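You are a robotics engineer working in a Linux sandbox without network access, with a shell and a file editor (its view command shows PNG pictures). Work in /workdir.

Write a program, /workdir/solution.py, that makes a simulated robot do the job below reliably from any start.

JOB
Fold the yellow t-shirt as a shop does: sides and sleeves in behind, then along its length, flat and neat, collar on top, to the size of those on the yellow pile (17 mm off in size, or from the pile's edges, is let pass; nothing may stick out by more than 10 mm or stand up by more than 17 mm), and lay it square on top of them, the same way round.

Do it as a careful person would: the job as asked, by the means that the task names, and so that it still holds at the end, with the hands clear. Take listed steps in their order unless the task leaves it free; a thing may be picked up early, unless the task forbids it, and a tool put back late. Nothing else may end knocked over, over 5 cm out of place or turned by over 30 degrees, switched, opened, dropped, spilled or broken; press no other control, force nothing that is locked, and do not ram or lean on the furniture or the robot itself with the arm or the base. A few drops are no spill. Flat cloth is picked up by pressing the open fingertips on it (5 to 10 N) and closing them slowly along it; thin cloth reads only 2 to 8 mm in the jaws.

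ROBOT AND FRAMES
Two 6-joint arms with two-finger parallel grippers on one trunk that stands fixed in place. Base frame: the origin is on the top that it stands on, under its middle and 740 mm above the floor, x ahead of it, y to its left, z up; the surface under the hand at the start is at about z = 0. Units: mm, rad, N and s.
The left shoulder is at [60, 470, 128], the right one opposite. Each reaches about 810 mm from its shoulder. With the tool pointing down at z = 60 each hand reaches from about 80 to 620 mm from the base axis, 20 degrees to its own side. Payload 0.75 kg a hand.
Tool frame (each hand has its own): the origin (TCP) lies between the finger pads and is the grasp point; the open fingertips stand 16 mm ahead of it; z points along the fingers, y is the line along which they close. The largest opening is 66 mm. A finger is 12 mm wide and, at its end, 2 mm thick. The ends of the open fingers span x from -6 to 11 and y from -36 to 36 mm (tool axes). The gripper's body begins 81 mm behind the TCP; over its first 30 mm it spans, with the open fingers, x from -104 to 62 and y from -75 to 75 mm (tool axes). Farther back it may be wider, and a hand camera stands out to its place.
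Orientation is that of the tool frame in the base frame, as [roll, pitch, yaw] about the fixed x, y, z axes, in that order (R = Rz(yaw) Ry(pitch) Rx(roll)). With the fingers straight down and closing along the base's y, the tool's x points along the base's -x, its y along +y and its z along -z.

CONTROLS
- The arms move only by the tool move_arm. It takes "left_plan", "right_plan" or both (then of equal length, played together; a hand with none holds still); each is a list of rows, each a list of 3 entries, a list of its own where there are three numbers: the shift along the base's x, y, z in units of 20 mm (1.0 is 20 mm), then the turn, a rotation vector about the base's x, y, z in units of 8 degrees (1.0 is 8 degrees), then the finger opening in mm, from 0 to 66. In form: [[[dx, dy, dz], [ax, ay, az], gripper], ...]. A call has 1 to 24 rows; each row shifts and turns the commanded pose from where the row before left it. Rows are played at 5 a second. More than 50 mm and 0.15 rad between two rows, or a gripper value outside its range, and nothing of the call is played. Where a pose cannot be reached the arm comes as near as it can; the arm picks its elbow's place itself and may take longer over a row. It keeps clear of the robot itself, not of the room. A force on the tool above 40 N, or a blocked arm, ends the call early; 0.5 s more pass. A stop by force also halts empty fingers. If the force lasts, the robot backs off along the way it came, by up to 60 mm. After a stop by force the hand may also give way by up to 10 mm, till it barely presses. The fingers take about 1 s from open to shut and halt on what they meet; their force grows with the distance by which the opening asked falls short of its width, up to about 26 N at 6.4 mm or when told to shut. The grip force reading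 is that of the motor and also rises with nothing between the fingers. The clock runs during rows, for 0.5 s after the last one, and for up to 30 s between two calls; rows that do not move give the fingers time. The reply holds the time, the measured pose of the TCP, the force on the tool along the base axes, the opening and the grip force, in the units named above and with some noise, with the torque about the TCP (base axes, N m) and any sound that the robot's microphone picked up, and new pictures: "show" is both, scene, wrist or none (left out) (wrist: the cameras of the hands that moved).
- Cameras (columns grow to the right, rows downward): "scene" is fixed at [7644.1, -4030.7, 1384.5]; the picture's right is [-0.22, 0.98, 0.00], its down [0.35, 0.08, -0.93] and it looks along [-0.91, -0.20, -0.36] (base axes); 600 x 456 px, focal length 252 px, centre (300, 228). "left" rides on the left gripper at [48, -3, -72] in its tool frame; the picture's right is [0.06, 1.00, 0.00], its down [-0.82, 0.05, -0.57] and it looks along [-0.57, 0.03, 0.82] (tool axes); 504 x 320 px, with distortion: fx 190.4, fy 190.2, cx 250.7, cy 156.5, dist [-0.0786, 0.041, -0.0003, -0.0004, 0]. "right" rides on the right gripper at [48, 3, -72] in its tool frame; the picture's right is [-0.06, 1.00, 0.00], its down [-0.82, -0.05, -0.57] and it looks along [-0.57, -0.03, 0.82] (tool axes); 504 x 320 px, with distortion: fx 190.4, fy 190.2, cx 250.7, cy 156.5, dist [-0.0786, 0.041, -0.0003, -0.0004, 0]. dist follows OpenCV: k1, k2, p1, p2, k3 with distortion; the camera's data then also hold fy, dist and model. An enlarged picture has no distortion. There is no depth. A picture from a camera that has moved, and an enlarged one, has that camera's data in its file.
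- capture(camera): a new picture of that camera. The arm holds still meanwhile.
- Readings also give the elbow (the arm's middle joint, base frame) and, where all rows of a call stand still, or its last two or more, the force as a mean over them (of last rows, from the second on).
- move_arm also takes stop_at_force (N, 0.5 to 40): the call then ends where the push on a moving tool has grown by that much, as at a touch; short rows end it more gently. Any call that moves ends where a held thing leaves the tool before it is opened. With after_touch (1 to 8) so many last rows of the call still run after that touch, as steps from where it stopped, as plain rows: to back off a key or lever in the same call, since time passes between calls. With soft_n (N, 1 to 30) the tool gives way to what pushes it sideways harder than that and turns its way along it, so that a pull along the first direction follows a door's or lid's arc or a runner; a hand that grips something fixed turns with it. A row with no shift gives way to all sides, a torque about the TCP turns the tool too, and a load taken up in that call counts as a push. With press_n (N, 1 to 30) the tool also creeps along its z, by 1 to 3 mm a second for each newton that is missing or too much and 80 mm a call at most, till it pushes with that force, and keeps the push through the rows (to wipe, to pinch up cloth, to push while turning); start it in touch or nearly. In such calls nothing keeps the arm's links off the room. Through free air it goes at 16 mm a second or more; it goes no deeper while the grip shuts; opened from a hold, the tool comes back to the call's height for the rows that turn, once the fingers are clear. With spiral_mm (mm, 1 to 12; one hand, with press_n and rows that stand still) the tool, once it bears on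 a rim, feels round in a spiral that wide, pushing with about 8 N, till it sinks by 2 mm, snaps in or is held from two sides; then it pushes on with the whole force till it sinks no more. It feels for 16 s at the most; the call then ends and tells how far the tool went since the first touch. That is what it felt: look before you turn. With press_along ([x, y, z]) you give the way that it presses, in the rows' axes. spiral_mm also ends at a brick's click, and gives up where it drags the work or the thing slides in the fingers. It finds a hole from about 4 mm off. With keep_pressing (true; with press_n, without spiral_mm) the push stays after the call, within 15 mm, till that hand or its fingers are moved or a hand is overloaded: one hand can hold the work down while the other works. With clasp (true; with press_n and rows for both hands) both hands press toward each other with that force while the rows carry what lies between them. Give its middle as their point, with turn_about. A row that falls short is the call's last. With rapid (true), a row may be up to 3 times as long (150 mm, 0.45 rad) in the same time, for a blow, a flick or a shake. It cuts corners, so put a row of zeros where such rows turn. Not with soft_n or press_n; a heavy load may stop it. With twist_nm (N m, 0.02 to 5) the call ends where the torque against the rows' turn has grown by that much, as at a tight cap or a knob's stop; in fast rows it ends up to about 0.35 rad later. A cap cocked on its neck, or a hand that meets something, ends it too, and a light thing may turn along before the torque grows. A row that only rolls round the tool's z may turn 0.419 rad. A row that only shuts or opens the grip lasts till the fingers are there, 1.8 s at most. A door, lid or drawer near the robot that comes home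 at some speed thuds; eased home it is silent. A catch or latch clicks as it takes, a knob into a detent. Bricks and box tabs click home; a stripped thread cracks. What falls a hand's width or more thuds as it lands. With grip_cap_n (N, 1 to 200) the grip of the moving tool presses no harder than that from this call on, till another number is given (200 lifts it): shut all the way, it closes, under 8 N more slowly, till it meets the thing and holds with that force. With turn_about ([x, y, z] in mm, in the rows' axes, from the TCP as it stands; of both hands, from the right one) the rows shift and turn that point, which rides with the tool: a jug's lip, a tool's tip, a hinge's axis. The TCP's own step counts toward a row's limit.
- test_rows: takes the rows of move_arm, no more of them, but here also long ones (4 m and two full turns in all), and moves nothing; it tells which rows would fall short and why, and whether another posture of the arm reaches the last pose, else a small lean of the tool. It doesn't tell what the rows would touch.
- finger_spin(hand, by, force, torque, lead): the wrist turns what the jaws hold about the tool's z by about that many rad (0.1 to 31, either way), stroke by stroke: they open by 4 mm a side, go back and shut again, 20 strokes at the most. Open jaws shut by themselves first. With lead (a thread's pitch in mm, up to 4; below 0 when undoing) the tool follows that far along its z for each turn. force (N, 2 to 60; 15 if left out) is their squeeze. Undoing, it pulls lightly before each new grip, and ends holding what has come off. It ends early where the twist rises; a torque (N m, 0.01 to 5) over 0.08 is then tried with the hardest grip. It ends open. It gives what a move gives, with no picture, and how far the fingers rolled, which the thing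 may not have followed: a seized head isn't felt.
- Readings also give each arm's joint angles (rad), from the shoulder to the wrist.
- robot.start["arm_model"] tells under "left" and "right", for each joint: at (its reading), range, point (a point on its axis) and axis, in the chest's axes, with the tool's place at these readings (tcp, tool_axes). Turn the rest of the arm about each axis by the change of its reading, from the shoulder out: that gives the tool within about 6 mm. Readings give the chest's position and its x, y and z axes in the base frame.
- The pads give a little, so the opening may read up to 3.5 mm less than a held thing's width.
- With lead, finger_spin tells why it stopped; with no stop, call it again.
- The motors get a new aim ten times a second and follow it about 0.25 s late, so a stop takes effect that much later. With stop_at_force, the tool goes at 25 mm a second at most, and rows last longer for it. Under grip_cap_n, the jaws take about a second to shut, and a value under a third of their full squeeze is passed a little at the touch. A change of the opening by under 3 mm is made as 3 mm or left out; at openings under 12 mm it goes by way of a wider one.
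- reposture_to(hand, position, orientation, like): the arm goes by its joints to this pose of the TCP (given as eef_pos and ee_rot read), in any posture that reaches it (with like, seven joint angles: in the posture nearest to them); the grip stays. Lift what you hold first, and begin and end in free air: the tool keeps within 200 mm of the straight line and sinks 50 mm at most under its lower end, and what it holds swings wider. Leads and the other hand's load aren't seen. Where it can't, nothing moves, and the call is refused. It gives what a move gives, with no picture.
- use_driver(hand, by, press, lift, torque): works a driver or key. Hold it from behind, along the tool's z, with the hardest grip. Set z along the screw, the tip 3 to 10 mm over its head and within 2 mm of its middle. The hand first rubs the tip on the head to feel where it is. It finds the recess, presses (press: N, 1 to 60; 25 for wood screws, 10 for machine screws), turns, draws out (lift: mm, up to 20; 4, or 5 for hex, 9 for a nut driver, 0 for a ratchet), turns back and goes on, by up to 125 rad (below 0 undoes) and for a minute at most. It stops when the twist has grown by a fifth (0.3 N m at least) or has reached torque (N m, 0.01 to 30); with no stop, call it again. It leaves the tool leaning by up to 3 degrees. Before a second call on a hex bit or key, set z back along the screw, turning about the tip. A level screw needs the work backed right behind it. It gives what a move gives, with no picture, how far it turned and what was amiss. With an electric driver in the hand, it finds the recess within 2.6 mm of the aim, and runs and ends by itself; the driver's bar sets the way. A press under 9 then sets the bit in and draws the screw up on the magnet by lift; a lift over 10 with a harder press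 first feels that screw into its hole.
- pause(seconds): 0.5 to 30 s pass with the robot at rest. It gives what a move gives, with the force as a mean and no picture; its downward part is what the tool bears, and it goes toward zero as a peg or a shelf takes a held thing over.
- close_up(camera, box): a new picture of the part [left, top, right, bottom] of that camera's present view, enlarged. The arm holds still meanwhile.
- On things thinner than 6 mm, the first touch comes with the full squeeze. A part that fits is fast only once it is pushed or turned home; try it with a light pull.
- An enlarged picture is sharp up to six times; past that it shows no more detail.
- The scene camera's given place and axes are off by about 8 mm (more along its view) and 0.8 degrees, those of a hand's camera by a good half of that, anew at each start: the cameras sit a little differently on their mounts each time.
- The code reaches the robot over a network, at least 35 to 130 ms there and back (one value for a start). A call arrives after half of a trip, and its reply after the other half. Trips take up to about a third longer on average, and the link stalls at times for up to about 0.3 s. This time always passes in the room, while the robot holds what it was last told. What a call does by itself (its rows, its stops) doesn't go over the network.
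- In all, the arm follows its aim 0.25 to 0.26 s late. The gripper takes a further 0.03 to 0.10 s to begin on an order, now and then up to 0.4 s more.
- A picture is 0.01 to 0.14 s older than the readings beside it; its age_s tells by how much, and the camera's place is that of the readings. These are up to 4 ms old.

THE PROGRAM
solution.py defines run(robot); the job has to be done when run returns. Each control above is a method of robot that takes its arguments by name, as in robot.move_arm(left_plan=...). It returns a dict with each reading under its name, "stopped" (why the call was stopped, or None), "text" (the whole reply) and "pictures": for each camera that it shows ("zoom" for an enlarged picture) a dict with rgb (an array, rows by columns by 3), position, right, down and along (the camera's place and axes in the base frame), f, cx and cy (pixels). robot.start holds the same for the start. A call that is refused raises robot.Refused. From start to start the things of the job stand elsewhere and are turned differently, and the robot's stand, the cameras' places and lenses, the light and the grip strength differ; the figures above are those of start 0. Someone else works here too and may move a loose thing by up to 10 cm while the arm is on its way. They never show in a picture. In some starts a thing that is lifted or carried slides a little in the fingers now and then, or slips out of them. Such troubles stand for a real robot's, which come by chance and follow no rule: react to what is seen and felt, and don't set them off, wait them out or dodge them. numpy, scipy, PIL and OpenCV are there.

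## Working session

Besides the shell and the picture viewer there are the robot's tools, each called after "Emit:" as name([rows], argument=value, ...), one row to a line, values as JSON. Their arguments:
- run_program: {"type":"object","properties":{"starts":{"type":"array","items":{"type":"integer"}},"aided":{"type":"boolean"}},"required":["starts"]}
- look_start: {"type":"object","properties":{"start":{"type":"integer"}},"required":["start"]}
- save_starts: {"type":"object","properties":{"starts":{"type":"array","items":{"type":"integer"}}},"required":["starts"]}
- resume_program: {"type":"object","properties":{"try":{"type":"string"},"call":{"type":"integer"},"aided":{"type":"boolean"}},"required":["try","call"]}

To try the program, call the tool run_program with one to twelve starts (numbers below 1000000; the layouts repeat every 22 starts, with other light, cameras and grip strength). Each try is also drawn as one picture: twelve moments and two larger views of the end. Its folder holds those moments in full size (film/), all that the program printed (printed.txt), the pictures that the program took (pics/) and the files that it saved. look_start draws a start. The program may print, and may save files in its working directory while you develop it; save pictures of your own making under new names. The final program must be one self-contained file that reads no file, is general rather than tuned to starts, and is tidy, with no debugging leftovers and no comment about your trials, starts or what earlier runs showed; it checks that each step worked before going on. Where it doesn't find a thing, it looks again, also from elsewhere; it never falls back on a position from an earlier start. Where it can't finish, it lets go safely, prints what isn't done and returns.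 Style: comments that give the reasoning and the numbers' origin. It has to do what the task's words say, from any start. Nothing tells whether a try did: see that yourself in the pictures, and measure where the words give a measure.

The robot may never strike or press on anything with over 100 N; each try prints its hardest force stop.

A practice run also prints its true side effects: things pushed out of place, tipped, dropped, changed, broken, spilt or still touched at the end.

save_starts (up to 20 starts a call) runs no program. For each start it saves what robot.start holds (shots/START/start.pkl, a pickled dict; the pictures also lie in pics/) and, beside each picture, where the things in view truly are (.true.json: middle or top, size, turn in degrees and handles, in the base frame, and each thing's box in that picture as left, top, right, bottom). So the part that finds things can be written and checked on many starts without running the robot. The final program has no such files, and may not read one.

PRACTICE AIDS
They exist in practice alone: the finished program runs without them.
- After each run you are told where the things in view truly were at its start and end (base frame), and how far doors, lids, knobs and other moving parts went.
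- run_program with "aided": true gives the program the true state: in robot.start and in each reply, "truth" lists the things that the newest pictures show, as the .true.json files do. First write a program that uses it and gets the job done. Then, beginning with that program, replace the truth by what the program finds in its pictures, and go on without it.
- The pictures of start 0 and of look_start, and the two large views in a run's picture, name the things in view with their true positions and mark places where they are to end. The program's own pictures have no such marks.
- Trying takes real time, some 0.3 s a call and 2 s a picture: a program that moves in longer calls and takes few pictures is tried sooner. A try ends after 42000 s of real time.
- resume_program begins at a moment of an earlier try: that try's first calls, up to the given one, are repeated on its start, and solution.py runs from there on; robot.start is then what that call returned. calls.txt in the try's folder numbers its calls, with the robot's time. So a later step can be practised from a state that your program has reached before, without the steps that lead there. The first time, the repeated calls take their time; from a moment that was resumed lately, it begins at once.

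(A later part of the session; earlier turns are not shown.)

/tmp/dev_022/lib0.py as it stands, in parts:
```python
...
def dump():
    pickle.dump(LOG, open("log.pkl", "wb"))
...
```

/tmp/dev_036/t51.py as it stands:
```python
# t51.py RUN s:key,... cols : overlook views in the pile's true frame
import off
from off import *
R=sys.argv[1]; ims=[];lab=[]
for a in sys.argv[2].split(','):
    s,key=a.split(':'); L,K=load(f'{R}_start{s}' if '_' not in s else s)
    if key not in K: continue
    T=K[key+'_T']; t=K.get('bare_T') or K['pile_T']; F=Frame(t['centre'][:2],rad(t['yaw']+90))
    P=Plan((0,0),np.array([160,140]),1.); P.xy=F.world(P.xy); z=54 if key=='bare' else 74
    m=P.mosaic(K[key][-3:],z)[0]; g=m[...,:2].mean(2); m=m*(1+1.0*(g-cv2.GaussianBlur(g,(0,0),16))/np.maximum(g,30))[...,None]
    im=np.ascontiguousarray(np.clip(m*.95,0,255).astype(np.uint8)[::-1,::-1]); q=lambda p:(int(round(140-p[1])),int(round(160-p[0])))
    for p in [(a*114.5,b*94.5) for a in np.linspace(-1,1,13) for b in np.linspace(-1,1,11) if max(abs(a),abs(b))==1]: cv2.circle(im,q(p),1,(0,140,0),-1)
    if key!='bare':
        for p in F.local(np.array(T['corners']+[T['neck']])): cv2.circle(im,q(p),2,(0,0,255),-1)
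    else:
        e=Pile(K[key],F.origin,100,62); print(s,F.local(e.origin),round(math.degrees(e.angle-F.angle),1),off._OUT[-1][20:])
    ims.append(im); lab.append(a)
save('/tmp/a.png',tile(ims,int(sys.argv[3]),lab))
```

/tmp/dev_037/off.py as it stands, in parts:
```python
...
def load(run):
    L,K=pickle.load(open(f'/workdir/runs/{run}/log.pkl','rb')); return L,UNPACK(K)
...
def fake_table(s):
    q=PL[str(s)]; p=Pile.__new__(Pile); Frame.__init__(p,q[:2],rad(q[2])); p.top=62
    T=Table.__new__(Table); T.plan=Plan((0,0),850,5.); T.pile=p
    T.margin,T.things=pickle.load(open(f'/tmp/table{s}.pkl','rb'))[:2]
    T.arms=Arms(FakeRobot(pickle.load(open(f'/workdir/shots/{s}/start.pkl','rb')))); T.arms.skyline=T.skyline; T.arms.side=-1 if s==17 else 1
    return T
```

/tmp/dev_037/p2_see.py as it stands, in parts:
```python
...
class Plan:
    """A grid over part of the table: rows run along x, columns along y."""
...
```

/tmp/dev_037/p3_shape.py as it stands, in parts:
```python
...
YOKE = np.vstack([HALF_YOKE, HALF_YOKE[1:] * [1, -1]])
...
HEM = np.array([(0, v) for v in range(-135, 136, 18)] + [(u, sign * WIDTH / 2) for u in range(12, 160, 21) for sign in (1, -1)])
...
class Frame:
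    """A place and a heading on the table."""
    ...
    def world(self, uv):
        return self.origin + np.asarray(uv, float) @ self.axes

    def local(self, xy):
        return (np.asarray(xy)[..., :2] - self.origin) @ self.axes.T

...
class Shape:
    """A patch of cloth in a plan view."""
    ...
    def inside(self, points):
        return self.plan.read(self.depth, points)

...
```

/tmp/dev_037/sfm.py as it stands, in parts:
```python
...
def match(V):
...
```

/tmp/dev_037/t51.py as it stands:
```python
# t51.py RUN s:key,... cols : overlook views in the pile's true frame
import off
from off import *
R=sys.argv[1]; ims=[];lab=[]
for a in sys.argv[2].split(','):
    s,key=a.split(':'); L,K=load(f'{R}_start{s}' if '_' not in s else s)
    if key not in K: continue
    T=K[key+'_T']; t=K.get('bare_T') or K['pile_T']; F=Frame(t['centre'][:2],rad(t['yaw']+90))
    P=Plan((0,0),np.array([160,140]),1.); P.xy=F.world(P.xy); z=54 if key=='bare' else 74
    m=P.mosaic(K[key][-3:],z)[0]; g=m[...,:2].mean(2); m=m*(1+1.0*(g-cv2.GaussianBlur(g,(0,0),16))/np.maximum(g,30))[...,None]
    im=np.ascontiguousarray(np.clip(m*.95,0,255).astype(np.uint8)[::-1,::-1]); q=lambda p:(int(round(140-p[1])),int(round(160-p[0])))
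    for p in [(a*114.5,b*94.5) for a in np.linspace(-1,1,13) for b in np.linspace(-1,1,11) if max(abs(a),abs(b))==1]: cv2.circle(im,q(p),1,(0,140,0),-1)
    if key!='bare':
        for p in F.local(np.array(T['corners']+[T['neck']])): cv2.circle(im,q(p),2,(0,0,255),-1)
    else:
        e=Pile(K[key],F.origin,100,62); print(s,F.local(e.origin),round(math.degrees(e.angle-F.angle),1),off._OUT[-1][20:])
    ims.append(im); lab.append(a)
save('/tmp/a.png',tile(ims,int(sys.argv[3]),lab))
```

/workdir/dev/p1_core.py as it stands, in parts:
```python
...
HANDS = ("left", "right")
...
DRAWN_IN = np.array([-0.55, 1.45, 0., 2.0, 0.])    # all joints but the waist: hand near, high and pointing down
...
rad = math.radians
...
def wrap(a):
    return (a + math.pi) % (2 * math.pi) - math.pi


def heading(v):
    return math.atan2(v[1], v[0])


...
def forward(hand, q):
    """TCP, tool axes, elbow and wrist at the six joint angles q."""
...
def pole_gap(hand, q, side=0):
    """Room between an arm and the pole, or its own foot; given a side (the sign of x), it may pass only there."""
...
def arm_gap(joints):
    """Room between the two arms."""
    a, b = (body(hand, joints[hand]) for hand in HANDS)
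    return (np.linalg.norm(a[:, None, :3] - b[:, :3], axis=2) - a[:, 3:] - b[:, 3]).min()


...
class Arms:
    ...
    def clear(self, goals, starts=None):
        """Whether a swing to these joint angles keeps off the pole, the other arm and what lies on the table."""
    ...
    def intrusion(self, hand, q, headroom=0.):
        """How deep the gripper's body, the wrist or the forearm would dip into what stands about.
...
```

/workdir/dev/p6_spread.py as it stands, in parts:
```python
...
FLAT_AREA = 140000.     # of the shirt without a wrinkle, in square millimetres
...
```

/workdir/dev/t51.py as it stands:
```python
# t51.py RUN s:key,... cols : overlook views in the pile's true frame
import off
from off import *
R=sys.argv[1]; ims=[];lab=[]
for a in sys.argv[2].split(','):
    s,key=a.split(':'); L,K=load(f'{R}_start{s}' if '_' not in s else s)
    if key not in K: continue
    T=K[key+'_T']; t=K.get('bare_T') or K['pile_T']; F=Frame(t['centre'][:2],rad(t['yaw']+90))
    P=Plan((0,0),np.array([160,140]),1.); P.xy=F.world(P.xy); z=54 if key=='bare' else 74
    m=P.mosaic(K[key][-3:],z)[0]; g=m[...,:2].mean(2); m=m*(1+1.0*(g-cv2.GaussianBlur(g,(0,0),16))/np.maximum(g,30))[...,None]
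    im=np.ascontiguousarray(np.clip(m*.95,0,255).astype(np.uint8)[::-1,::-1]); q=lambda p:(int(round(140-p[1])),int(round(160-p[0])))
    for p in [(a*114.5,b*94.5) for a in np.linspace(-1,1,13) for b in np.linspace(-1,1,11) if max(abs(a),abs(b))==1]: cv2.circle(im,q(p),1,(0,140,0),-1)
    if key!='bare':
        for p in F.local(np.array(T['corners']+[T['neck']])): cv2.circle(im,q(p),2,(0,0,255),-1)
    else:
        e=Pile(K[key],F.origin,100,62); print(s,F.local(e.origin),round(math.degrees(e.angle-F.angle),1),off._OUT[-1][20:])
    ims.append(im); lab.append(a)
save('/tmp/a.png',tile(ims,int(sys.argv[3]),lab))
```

View /tmp/a.png

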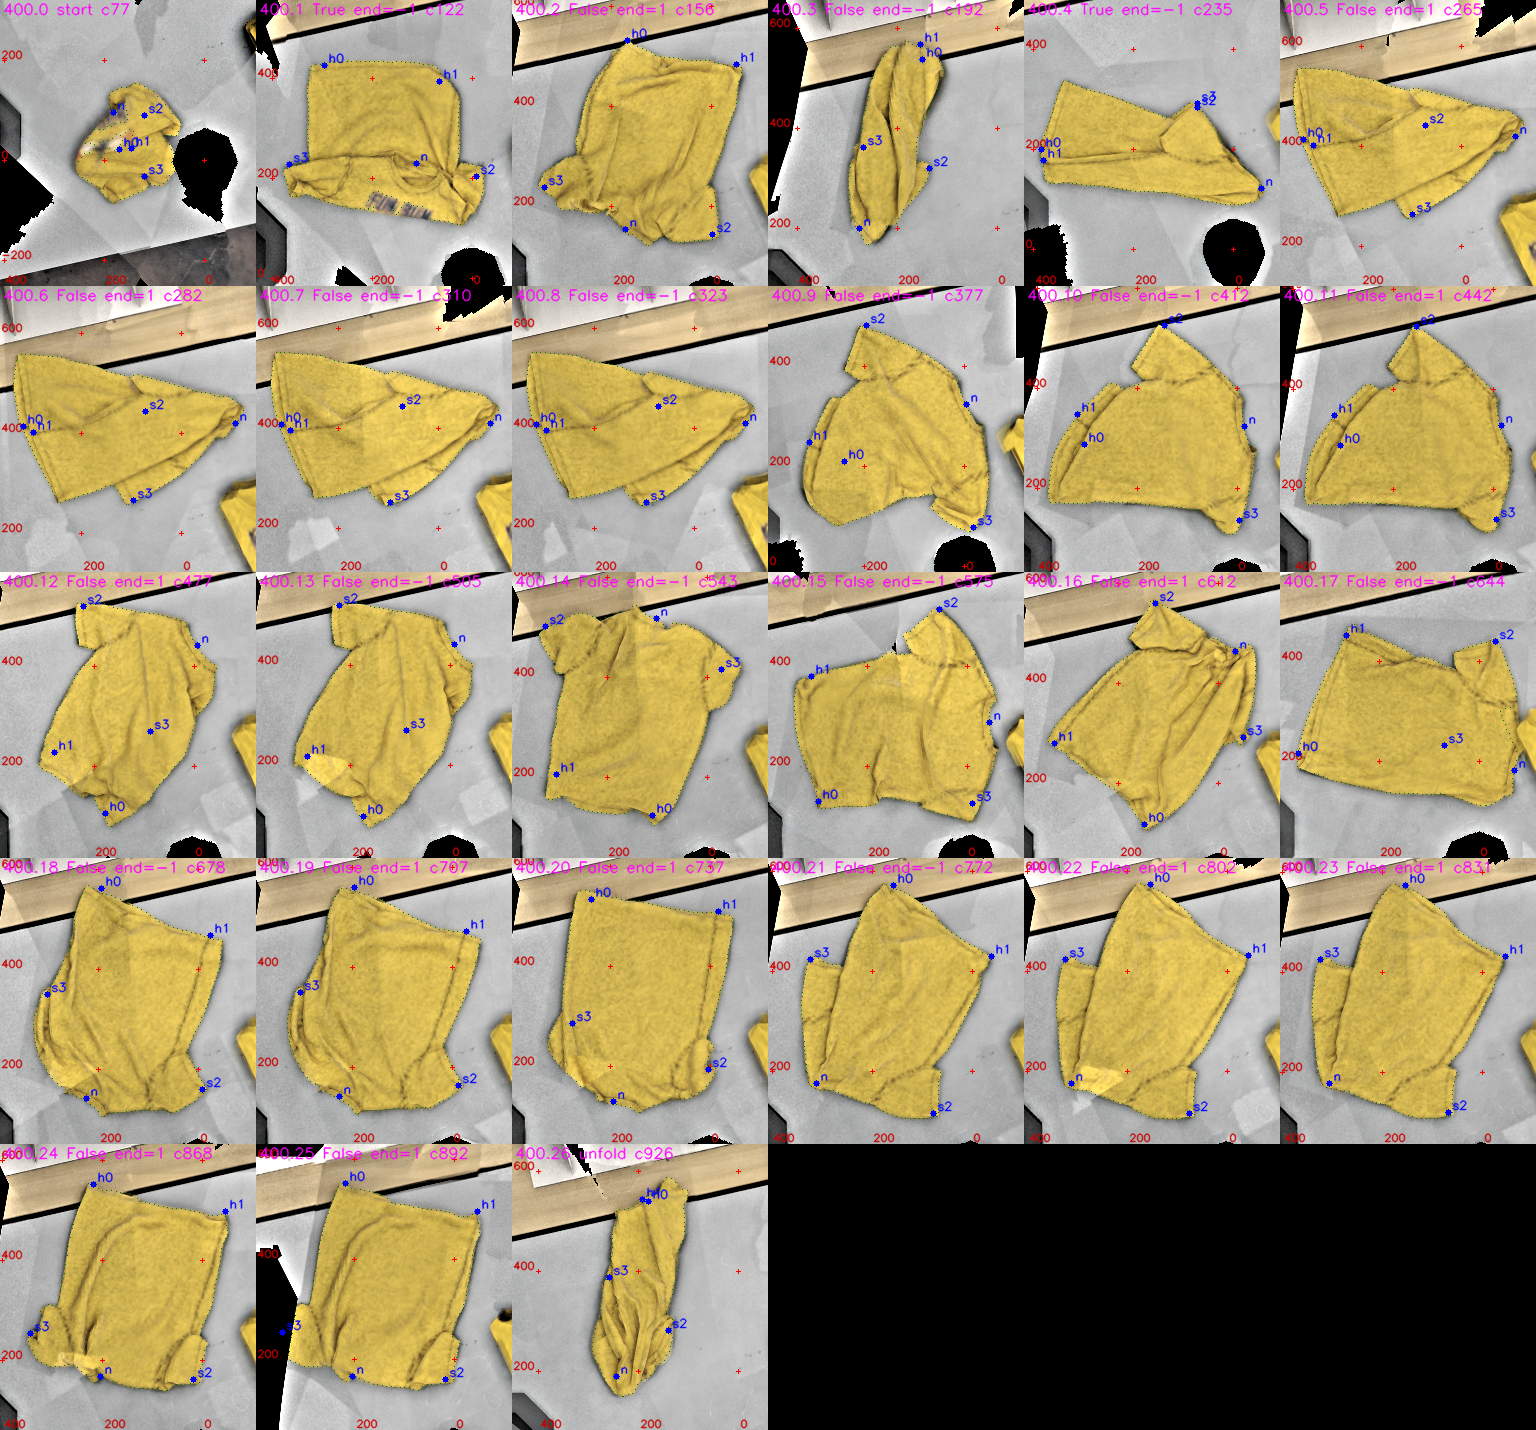

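```bash
cd /workdir/dev && python3 t51.py 039 396:final,401:final,402:final,406:final,407:final,408:final,409:final,411:final,412:final,416:final,417:final,408:lie0 4; cat off.py | head -80
```

```text
# offline helpers
import sys, os, glob, json
for f in ['p0_dev.py']+sorted(glob.glob('/workdir/dev/p[1-8]_*.py')):
    exec(compile(open(os.path.join('/workdir/dev',f)).read(),f,'exec'))
np.set_printoptions(suppress=True,linewidth=200,precision=2)
class FakeRobot:
    def __init__(s,start): s.start=start
def UNPACK(x):
    if isinstance(x,list): return [UNPACK(y) for y in x]
    if isinstance(x,dict):
        if '__view__' in x:
            v=View.__new__(View); v.fellow=np.r_[0,DRAWN_IN]; v.unhidden=None; v.layers=None; v.gain=np.ones(3,np.float32); v.__dict__.update(x['__view__'])
            if v.rgb.ndim<3: v.rgb=np.ascontiguousarray(cv2.imdecode(v.rgb,1)[...,::-1])
            return v
        return {k:UNPACK(v) for k,v in x.items()}
    return x
def load(run):
    L,K=pickle.load(open(f'/workdir/runs/{run}/log.pkl','rb')); return L,UNPACK(K)
def save(path,img): cv2.imwrite(path,np.ascontiguousarray(np.clip(img,0,255).astype(np.uint8)[...,::-1]))
def tile(ims,cols,labels=None):
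    ims=[np.clip(i if i.ndim==3 else np.dstack([i]*3),0,255).astype(np.uint8) for i in ims]
    h=max(i.shape[0] for i in ims);w=max(i.shape[1] for i in ims)
    W=np.zeros((h*((len(ims)+cols-1)//cols),w*cols,3),np.uint8)
    for k,i in enumerate(ims):
        y,x=(k//cols)*h,(k%cols)*w; W[y:y+i.shape[0],x:x+i.shape[1]]=i
        if labels: cv2.putText(W,str(labels[k]),(x+3,y+14),0,.5,(255,0,255),1,cv2.LINE_AA)
    return W
def grid(img,P,step=50):
    """plan image turned so that x is up and y is left, with a labelled grid"""
    im=np.ascontiguousarray(np.clip(img,0,255).astype(np.uint8)[::-1,::-1]); H,W=im.shape[:2]
    x0,y0=P.origin; x1,y1=P.xy[-1,-1]
    for x in range(int(np.ceil(x0/step))*step,int(x1)+1,step):
        r=int(round((x1-x)/P.cell)); cv2.putText(im,str(x),(1,r-2),0,.35,(200,0,0),1,cv2.LINE_AA)
        for y in range(int(np.ceil(y0/step))*step,int(y1)+1,step):
            c=int(round((y1-y)/P.cell)); cv2.drawMarker(im,(c,r),(255,0,0),cv2.MARKER_CROSS,5)
    for y in range(int(np.ceil(y0/step))*step,int(y1)+1,step):
        cv2.putText(im,str(y),(int((y1-y)/P.cell)+2,H-3),0,.35,(200,0,0),1,cv2.LINE_AA)
    return im
def px(P,xy):
    x1,y1=P.xy[-1,-1]; return (int(round((y1-xy[1])/P.cell)),int(round((x1-xy[0])/P.cell)))
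def marks(im,P,T):
    if not T: return im
    for k,c in enumerate(T['own_corners']+[T['neck']]):
        cv2.circle(im,px(P,c),3,(0,0,255),-1); cv2.putText(im,['h0','h1','s2','s3','n'][k],tuple(np.add(px(P,c),(4,-3)).tolist()),0,.4,(0,0,255),1,cv2.LINE_AA)
    return im
PL=json.load(open('/workdir/dev/piles.json'))
def layout(s):
    L,K=load(f'012_start{s}' if s<11 else f'013_start{s}')
    V=K['scan']+K['survey']; G={h:np.ones(3,np.float32) for h in HANDS}
    for v in V: v.gain=G[v.hand]
    balance(V); return L,K
def fake_table(s):
    q=PL[str(s)]; p=Pile.__new__(Pile); Frame.__init__(p,q[:2],rad(q[2])); p.top=62
    T=Table.__new__(Table); T.plan=Plan((0,0),850,5.); T.pile=p
    T.margin,T.things=pickle.load(open(f'/tmp/table{s}.pkl','rb'))[:2]
    T.arms=Arms(FakeRobot(pickle.load(open(f'/workdir/shots/{s}/start.pkl','rb')))); T.arms.skyline=T.skyline; T.arms.side=-1 if s==17 else 1
    return T
```

View /tmp/a.png

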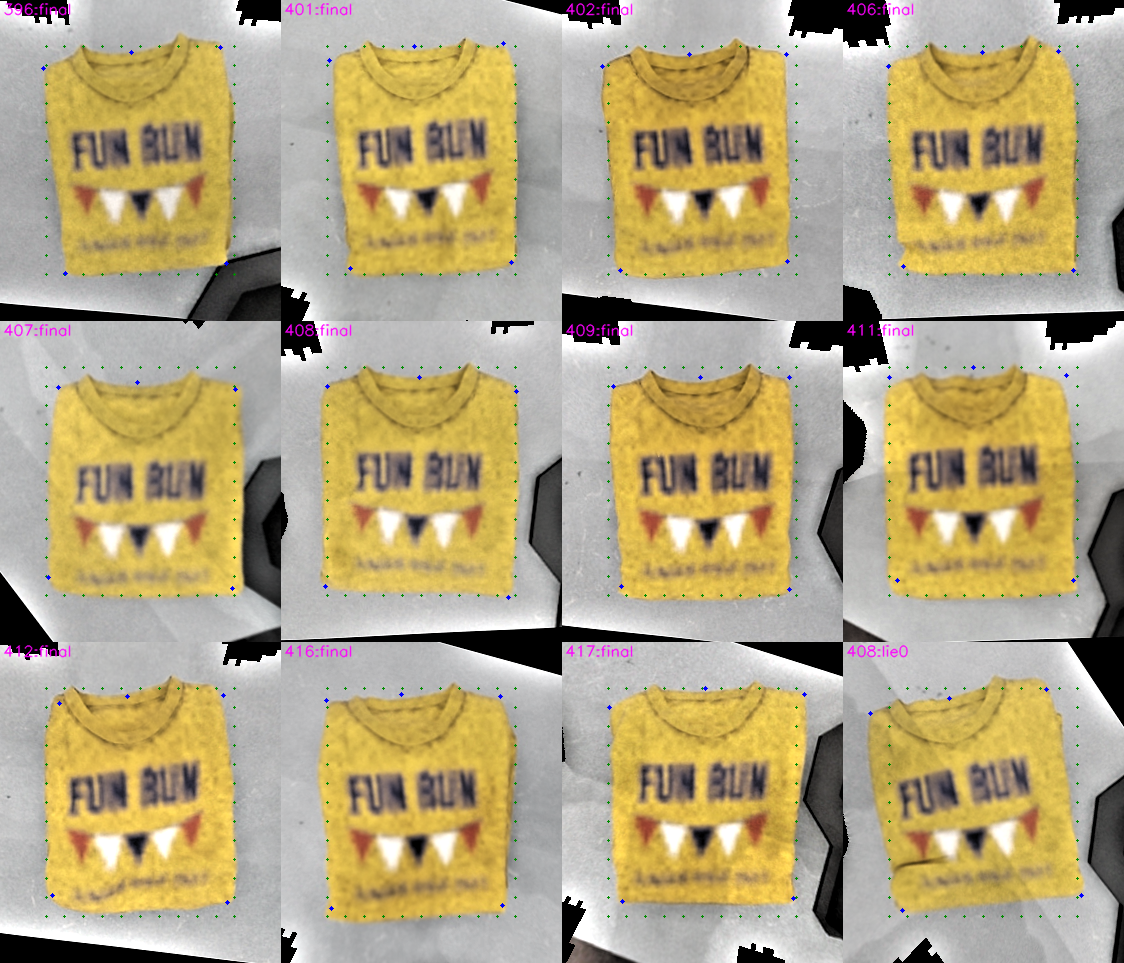

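```bash
cd /workdir/dev && for r in 035 036 037 038 039; do for d in ../runs/${r}_start*; do echo "$(basename $d) $(grep -E '^laid|^lies tug|===== pat|===== unfold' $d/log.txt | sed -E 's/laid top ([0-9.]+).*/T\1/; s/lies tug [a-z]+ (\[[^]]*\]).*/tug\1/; s/===== pat.*/pat/; s/===== unfold.*/|/' | tr '\n' ' ' | tr -s ' ')"; done; done | cut -c1-220
```

```text
035_start315 tug[ 55. -70.] tug[-65. 78.] 
036_start331 | T100.0 pat T94.0 
036_start332 T99.0 tug[52. 76.] T115.0 tug[-62. -87.] T114.0 pat T100.0 T100.0 tug[52. 94.] T106.0 pat T99.0 
036_start333 | T98.0 pat T95.0 
036_start334 T96.0 tug[-99. -2.] T97.0 pat T92.0 T92.0 pat T91.0 
036_start338 T94.0 pat T93.0 
036_start340 T97.0 pat T93.0 | T99.0 pat T93.0 
036_start341 T98.0 tug[52. 91.] T96.0 pat T94.0 
036_start342 T96.0 tug[ 52. -75.] tug[ 52. -75.] T99.0 tug[ 52. -80.] tug[ 52. -80.] T103.0 tug[ 52. -82.] tug[ 52. -82.] pat T93.0 
036_start345 T98.0 pat T97.0 
036_start346 T98.0 tug[ 52. -71.] T105.0 pat T94.0 
036_start349 T96.0 tug[ 52. -85.] T97.0 pat T94.0 
036_start351 T98.0 pat T96.0 
037_start352 T97.0 pat T91.0 
037_start357 T100.0 pat T92.0 
037_start358 T99.0 tug[52. 79.] tug[26. 79.] T115.0 tug[-62. -90.] T110.0 pat T97.0 T97.0 pat T95.0 
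037_start359 T96.0 pat T91.0 
037_start361 T98.0 pat T93.0 
037_start364 | 
037_start365 T98.0 pat T91.0 
037_start366 T96.0 pat T94.0 
037_start368 | | 
037_start369 | 
037_start370 T95.0 tug[52. 82.] T98.0 pat T92.0 
037_start372 T96.0 pat T95.0 T95.0 pat T96.0 | 
038_start375 T100.0 pat T93.0 
038_start376 T99.0 tug[52. 71.] T102.0 pat T94.0 
038_start377 T96.0 pat T94.0 
038_start378 T104.0 tug[-102. -1.] tug[-102. -1.] T105.0 pat T93.0 | T100.0 tug[52. 75.] T101.0 pat T94.0 | 
038_start382 T98.0 pat T92.0 
038_start384 | T97.0 pat T94.0 
038_start385 T101.0 pat T94.0 | T98.0 pat T93.0 
038_start387 T98.0 pat T92.0 
038_start389 T101.0 pat T96.0 | T100.0 tug[52. 92.] tug[26. 92.] T98.0 tug[ 52. 103.] tug[ 26. 103.] T99.0 tug[ 52. 100.] tug[ 26. 100.] pat T94.0 T94.0 tug[52. 96.] T96.0 tug[ 52. 101.] tug[ 26. 101.] T97.0 tug[ 52. 104
038_start393 T99.0 tug[ 52. -79.] T98.0 pat T95.0 
038_start394 T99.0 pat T93.0 | 
038_start395 T96.0 pat T95.0 | T96.0 tug[52. 86.] T97.0 tug[-62. -84.] T97.0 pat T94.0 
039_start396 T97.0 pat T93.0 
039_start400 | 
039_start401 | T97.0 pat T94.0 
039_start402 T99.0 pat T95.0 
039_start406 | T99.0 pat T92.0 
039_start407 T97.0 pat T92.0 
039_start408 T99.0 tug[ 52. -67.] T102.0 tug[-62. 71.] T102.0 pat T101.0 
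039_start409 T101.0 pat T95.0 
039_start411 T97.0 pat T93.0 
039_start412 T102.0 pat T97.0 
039_start416 T95.0 pat T92.0 
039_start417 T96.0 pat T92.0 
```

```bash
cd /workdir/dev && nproc && cat > t63.py <<'EOF'
# dataset of spreading states -> /tmp/states.pkl
from off import *
from multiprocessing import Pool
def one(d):
    try: L,K=pickle.load(open(d+'/log.pkl','rb'))
    except Exception: return []
    out=[]
    for i,e in enumerate(K.get('seen',[])):
        if isinstance(e,dict) and e.get('T') and e['stage'].split()[0] in('hang','unfold','fetch','trail'):
            out.append(dict(name=os.path.basename(d)+f'.{i}',outline=e['outline'],own=np.array(e['T']['own_corners']),neck=np.array(e['T']['neck']),stage=e['stage']))
    return out
if __name__=='__main__':
    D=sorted(d for d in glob.glob('/workdir/runs/0*_start*') if int(os.path.basename(d)[:3])>=18)
    S=sum(Pool(4).map(one,D),[]); print(len(D),len(S)); pickle.dump(S,open('/tmp/states.pkl','wb'))
EOF
time python3 t63.py
cat > t64.py <<'EOF'
from off import *
from multiprocessing import Pool
def shape_of(e):
    o=e['outline']; P=Plan((o.max(0)+o.min(0))/2,np.ptp(o,axis=0)/2+130,1.5)
    m=cv2.fillPoly(np.zeros(P.shape,np.uint8),[((o-P.origin)/P.cell)[:,::-1].round().astype(np.int32)],1)>0
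    return Shape(P,np.zeros(P.shape+(3,),np.float32)+(200,170,60),m)
def one(e):
    s=shape_of(e); (y,ym),(h,hm)=s.match(YOKE),s.match(HEM,25)
    return dict(e,area=s.area,yoke=np.r_[y.origin,y.angle],yd=ym/2.2,hem=np.r_[h.origin,h.angle],hd=hm/6)
if __name__=='__main__':
    cv2.setNumThreads(1)
    S=pickle.load(open('/tmp/states.pkl','rb')); S=Pool(4).map(one,S); pickle.dump(S,open('/tmp/states2.pkl','wb'))
EOF
time python3 t64.py
```

```text
2
154 557
real	0m7.346s
user	0m4.444s
sys	0m2.264s

real	0m30.184s
user	0m53.129s
sys	0m1.395s
```

```bash
cd /workdir/dev && cat > t65.py <<'EOF'
from t64 import *
S=pickle.load(open('/tmp/states2.pkl','rb'))
# mean flat outline in the yoke's frame
F=[e for e in S if e['area']>133000 and e['yd']<.5]
W=Plan((215,0),300,3.); acc=np.zeros(W.shape)
for e in F:
    o=Frame(e['yoke'][:2],e['yoke'][2]).local(e['outline'])
    acc+=cv2.fillPoly(np.zeros(W.shape,np.uint8),[((o-W.origin)/W.cell)[:,::-1].round().astype(np.int32)],1)
acc=(acc+acc[:,::-1])/2/len(F); c=max(cv2.findContours((acc>.5).astype(np.uint8),0,1)[0],key=len)
p=W.origin+3*cv2.approxPolyDP(c,1.5,True)[:,0,::-1]; print(len(F),p[p[:,1]>0].tolist())
def whole(s,half,out=1.):
    rough,window=Plan(s.centre,420,10.),Plan((0,0),330,10.)
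    mask=np.clip(s.inside(rough.xy)/20+.5,0,1).astype(np.float32); sc=[]
    outline=np.vstack([half,half[::-1]*[1,-1]])-(200,0)
    A=np.radians(np.arange(0,360,10))
    for a in A:
        t=cv2.fillPoly(np.zeros(window.shape,np.float32),[((Frame((0,0),a).world(outline)-window.origin)/10*16)[:,::-1].round().astype(np.int32)],1,shift=4)
        sc.append(mask.sum()-cv2.matchTemplate(mask,t,cv2.TM_CCORR).max())
    sc=np.array(sc)*100; k=sc.argmin()
    return A[k],sc[k],sc[np.abs(wrap(A-A[k]))>rad(55)].min()
if __name__=='__main__':
  for e in S:
    e['true']=heading(e['own'][:2].mean(0)-e['neck'])
    e['yok']=abs(wrap(e['yoke'][2]-e['true']))<rad(45); e['hok']=abs(wrap(e['hem'][2]+math.pi-e['true']))<rad(45)
  for k,ok in(('yd','yok'),('hd','hok')):
    print(k,[(lo,sum(e[ok] for e in S if lo<=e[k]<lo+.1),sum(1 for e in S if lo<=e[k]<lo+.1)) for lo in np.arange(.6,1.7,.1).round(1).tolist()])
  half=np.array([(2,52),(25,100),(48,150),(95,215),(175,190),(175,150),(430,150)],float)
  for sc in(1,.95,.9):
    U=[e for e in S if e['area']>.55*FLAT_AREA and min(e['yd'],e['hd'])>.8]
    for e in U:
        e['w']=whole(shape_of(e),(half-(200,0))*sc+(200,0)); e['wok']=abs(wrap(e['w'][0]-e['true']))<rad(45); e['m']=e['w'][2]-e['w'][1]
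    print(sc,len(U),[(lo,int(sum(e['wok'] for e in U if lo<=e['m']<hi)),sum(1 for e in U if lo<=e['m']<hi)) for lo,hi in((0,500),(500,1000),(1000,1500),(1500,2000),(2000,3000),(3000,5000),(5000,1e9))])
    U=[e for e in U if min(e['yd'],e['hd'])>1]
    print('   ',len(U),[(lo,int(sum(e['wok'] for e in U if lo<=e['m']<hi)),sum(1 for e in U if lo<=e['m']<hi)) for lo,hi in((0,500),(500,1000),(1000,1500),(1500,2000),(2000,3000),(3000,5000),(5000,1e9))])
EOF
python3 t65.py | sed 's/np.int64//g'
```

```text
53 [[425.0, 135.0], [419.0, 147.0], [374.0, 159.0], [200.0, 156.0], [188.0, 159.0], [167.0, 183.0], [122.0, 198.0], [95.0, 198.0], [71.0, 186.0], [56.0, 168.0], [17.0, 75.0], [2.0, 54.0], [14.0, 12.0]]
yd [(0.6, (36), 36), (0.7, (21), 21), (0.8, (13), 13), (0.9, (12), 12), (1.0, (13), 16), (1.1, (25), 31), (1.2, (20), 36), (1.3, (23), 41), (1.4, (35), 61), (1.5, (25), 71), (1.6, (19), 49)]
hd [(0.6, (69), 69), (0.7, (76), 79), (0.8, (56), 58), (0.9, (32), 32), (1.0, (14), 18), (1.1, (8), 14), (1.2, (7), 20), (1.3, (3), 13), (1.4, (2), 22), (1.5, (3), 20), (1.6, (1), 12)]
1 124 [(0, 24, 68), (500, 5, 12), (1000, 5, 6), (1500, 3, 3), (2000, 5, 5), (3000, 9, 9), (5000, 21, 21)]
    66 [(0, 19, 35), (500, 3, 10), (1000, 3, 4), (1500, 2, 2), (2000, 4, 4), (3000, 5, 5), (5000, 6, 6)]
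0.95 124 [(0, 15, 46), (500, 5, 24), (1000, 7, 11), (1500, 2, 2), (2000, 7, 7), (3000, 10, 11), (5000, 23, 23)]
    66 [(0, 11, 27), (500, 3, 9), (1000, 5, 8), (1500, 2, 2), (2000, 6, 6), (3000, 5, 6), (5000, 8, 8)]
0.9 124 [(0, 14, 37), (500, 8, 23), (1000, 6, 14), (1500, 2, 7), (2000, 13, 13), (3000, 15, 16), (5000, 14, 14)]
    66 [(0, 9, 23), (500, 5, 9), (1000, 4, 5), (1500, 2, 7), (2000, 8, 8), (3000, 6, 7), (5000, 7, 7)]
```

```bash
cd /workdir/dev && cp -r /workdir/dev /tmp/dev_039 && cat > t66.py <<'EOF'
from off import *
T=fake_table(5); A=T.arms
here={'left': np.array([-0.74,  0.23,  0.67,  0.31,  1.96,  2.44]), 'right': np.array([1.06, 0.3 , 0.88, 0.28, 1.69, 2.38])}
goals={'right': np.array([ 1.2 ,  0.89,  0.66, -0.52,  1.5 , -1.72]), 'left': np.array([-1.41,  0.31,  1.52,  0.  ,  1.31, -1.47])}
print(arm_gap(here),arm_gap(goals),[(pole_gap(h,goals[h]),A.intrusion(h,goals[h]),forward(h,goals[h])[0]) for h in HANDS])
turned={h:np.r_[goals[h][0],DRAWN_IN] for h in HANDS}; drawn={h:np.r_[here[h][0],DRAWN_IN] for h in HANDS}
for a,b in((here,drawn),(drawn,turned),(turned,goals)):
    print(A.clear(b,a))
    for t in np.linspace(0,1,11):
        j={h:a[h]+t*(b[h]-a[h]) for h in HANDS}; print('  ',round(arm_gap(j)),[(round(pole_gap(h,j[h])),round(A.intrusion(h,j[h])),round(forward(h,j[h])[0][2])) for h in HANDS])
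EOF
python3 t66.py; cat dry.py | head -120; cat dryall.sh
```

```text
177.31788939209696 -11.782977983468186 [(np.float64(70.54325295607589), 0.0, array([130.28,  36.71, 118.5 ])), (np.float64(185.6090577436371), 0.0, array([365.66,  42.65, 103.64]))]
True
   177 [(254, 0, 408), (251, 0, 326)]
   205 [(256, 0, 415), (254, 0, 343)]
   222 [(259, 0, 421), (257, 0, 359)]
   243 [(260, 0, 425), (259, 0, 372)]
   271 [(261, 0, 428), (261, 0, 384)]
   306 [(262, 0, 429), (262, 0, 393)]
   347 [(262, 0, 428), (262, 0, 400)]
   395 [(261, 0, 425), (262, 0, 405)]
   436 [(260, 0, 421), (260, 0, 408)]
   474 [(259, 0, 415), (259, 0, 409)]
   518 [(256, 0, 407), (256, 0, 407)]
True
   518 [(256, 0, 407), (256, 0, 407)]
   506 [(256, 0, 407), (256, 0, 407)]
   494 [(256, 0, 407), (256, 0, 407)]
   483 [(256, 0, 407), (256, 0, 407)]
   473 [(256, 0, 407), (256, 0, 407)]
   464 [(256, 0, 407), (256, 0, 407)]
   456 [(256, 0, 407), (256, 0, 407)]
   449 [(256, 0, 407), (256, 0, 407)]
   443 [(256, 0, 407), (256, 0, 407)]
   439 [(256, 0, 407), (256, 0, 407)]
   436 [(256, 0, 407), (256, 0, 407)]
False
   436 [(256, 0, 407), (256, 0, 407)]
   349 [(259, 0, 392), (260, 0, 403)]
   266 [(230, 0, 373), (262, 0, 393)]
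   189 [(202, 0, 350), (262, 0, 376)]
   120 [(177, 0, 324), (254, 0, 353)]
   58 [(157, 0, 296), (246, 0, 324)]
   8 [(141, 0, 265), (240, 0, 289)]
   -27 [(130, 0, 231), (234, 0, 249)]
   -34 [(117, 0, 195), (222, 0, 205)]
   -17 [(91, 0, 158), (200, 0, 156)]
   -12 [(71, 0, 119), (186, 0, 104)]
#!/bin/bash
cd /workdir/dev; export OMP_NUM_THREADS=1 OPENBLAS_NUM_THREADS=1
echo "$@" | tr ' ' '\n' | xargs -P2 -I{} sh -c 'python3 fk.py x.py {} > /tmp/dry/out{}.txt 2>&1'
for s in "$@"; do echo "--- $(tail -1 /tmp/dry/out$s.txt | cut -c1-150)  FAKE: $(grep FAKE /tmp/dry/out$s.txt | awk '{print $2,$3,$NF}' | sed 's/\[array.*,//' | sort | uniq -c | tr -s ' ' | tr '\n' ';' | cut -c1-200)"
awk '/^=====/{st=$2" "$NF} /^TIGHT|TROUBLE|NO CLEAR/{print "   ",st,substr($0,1,80)} /===== fetch/{print "    fetch"}' /tmp/dry/$s/log.txt | awk '!(/TIGHT/ && $5>8 && $7>4 && $9<30 && $11>-0.05)' | head -6; donecat: dry.py: No such file or directory
```

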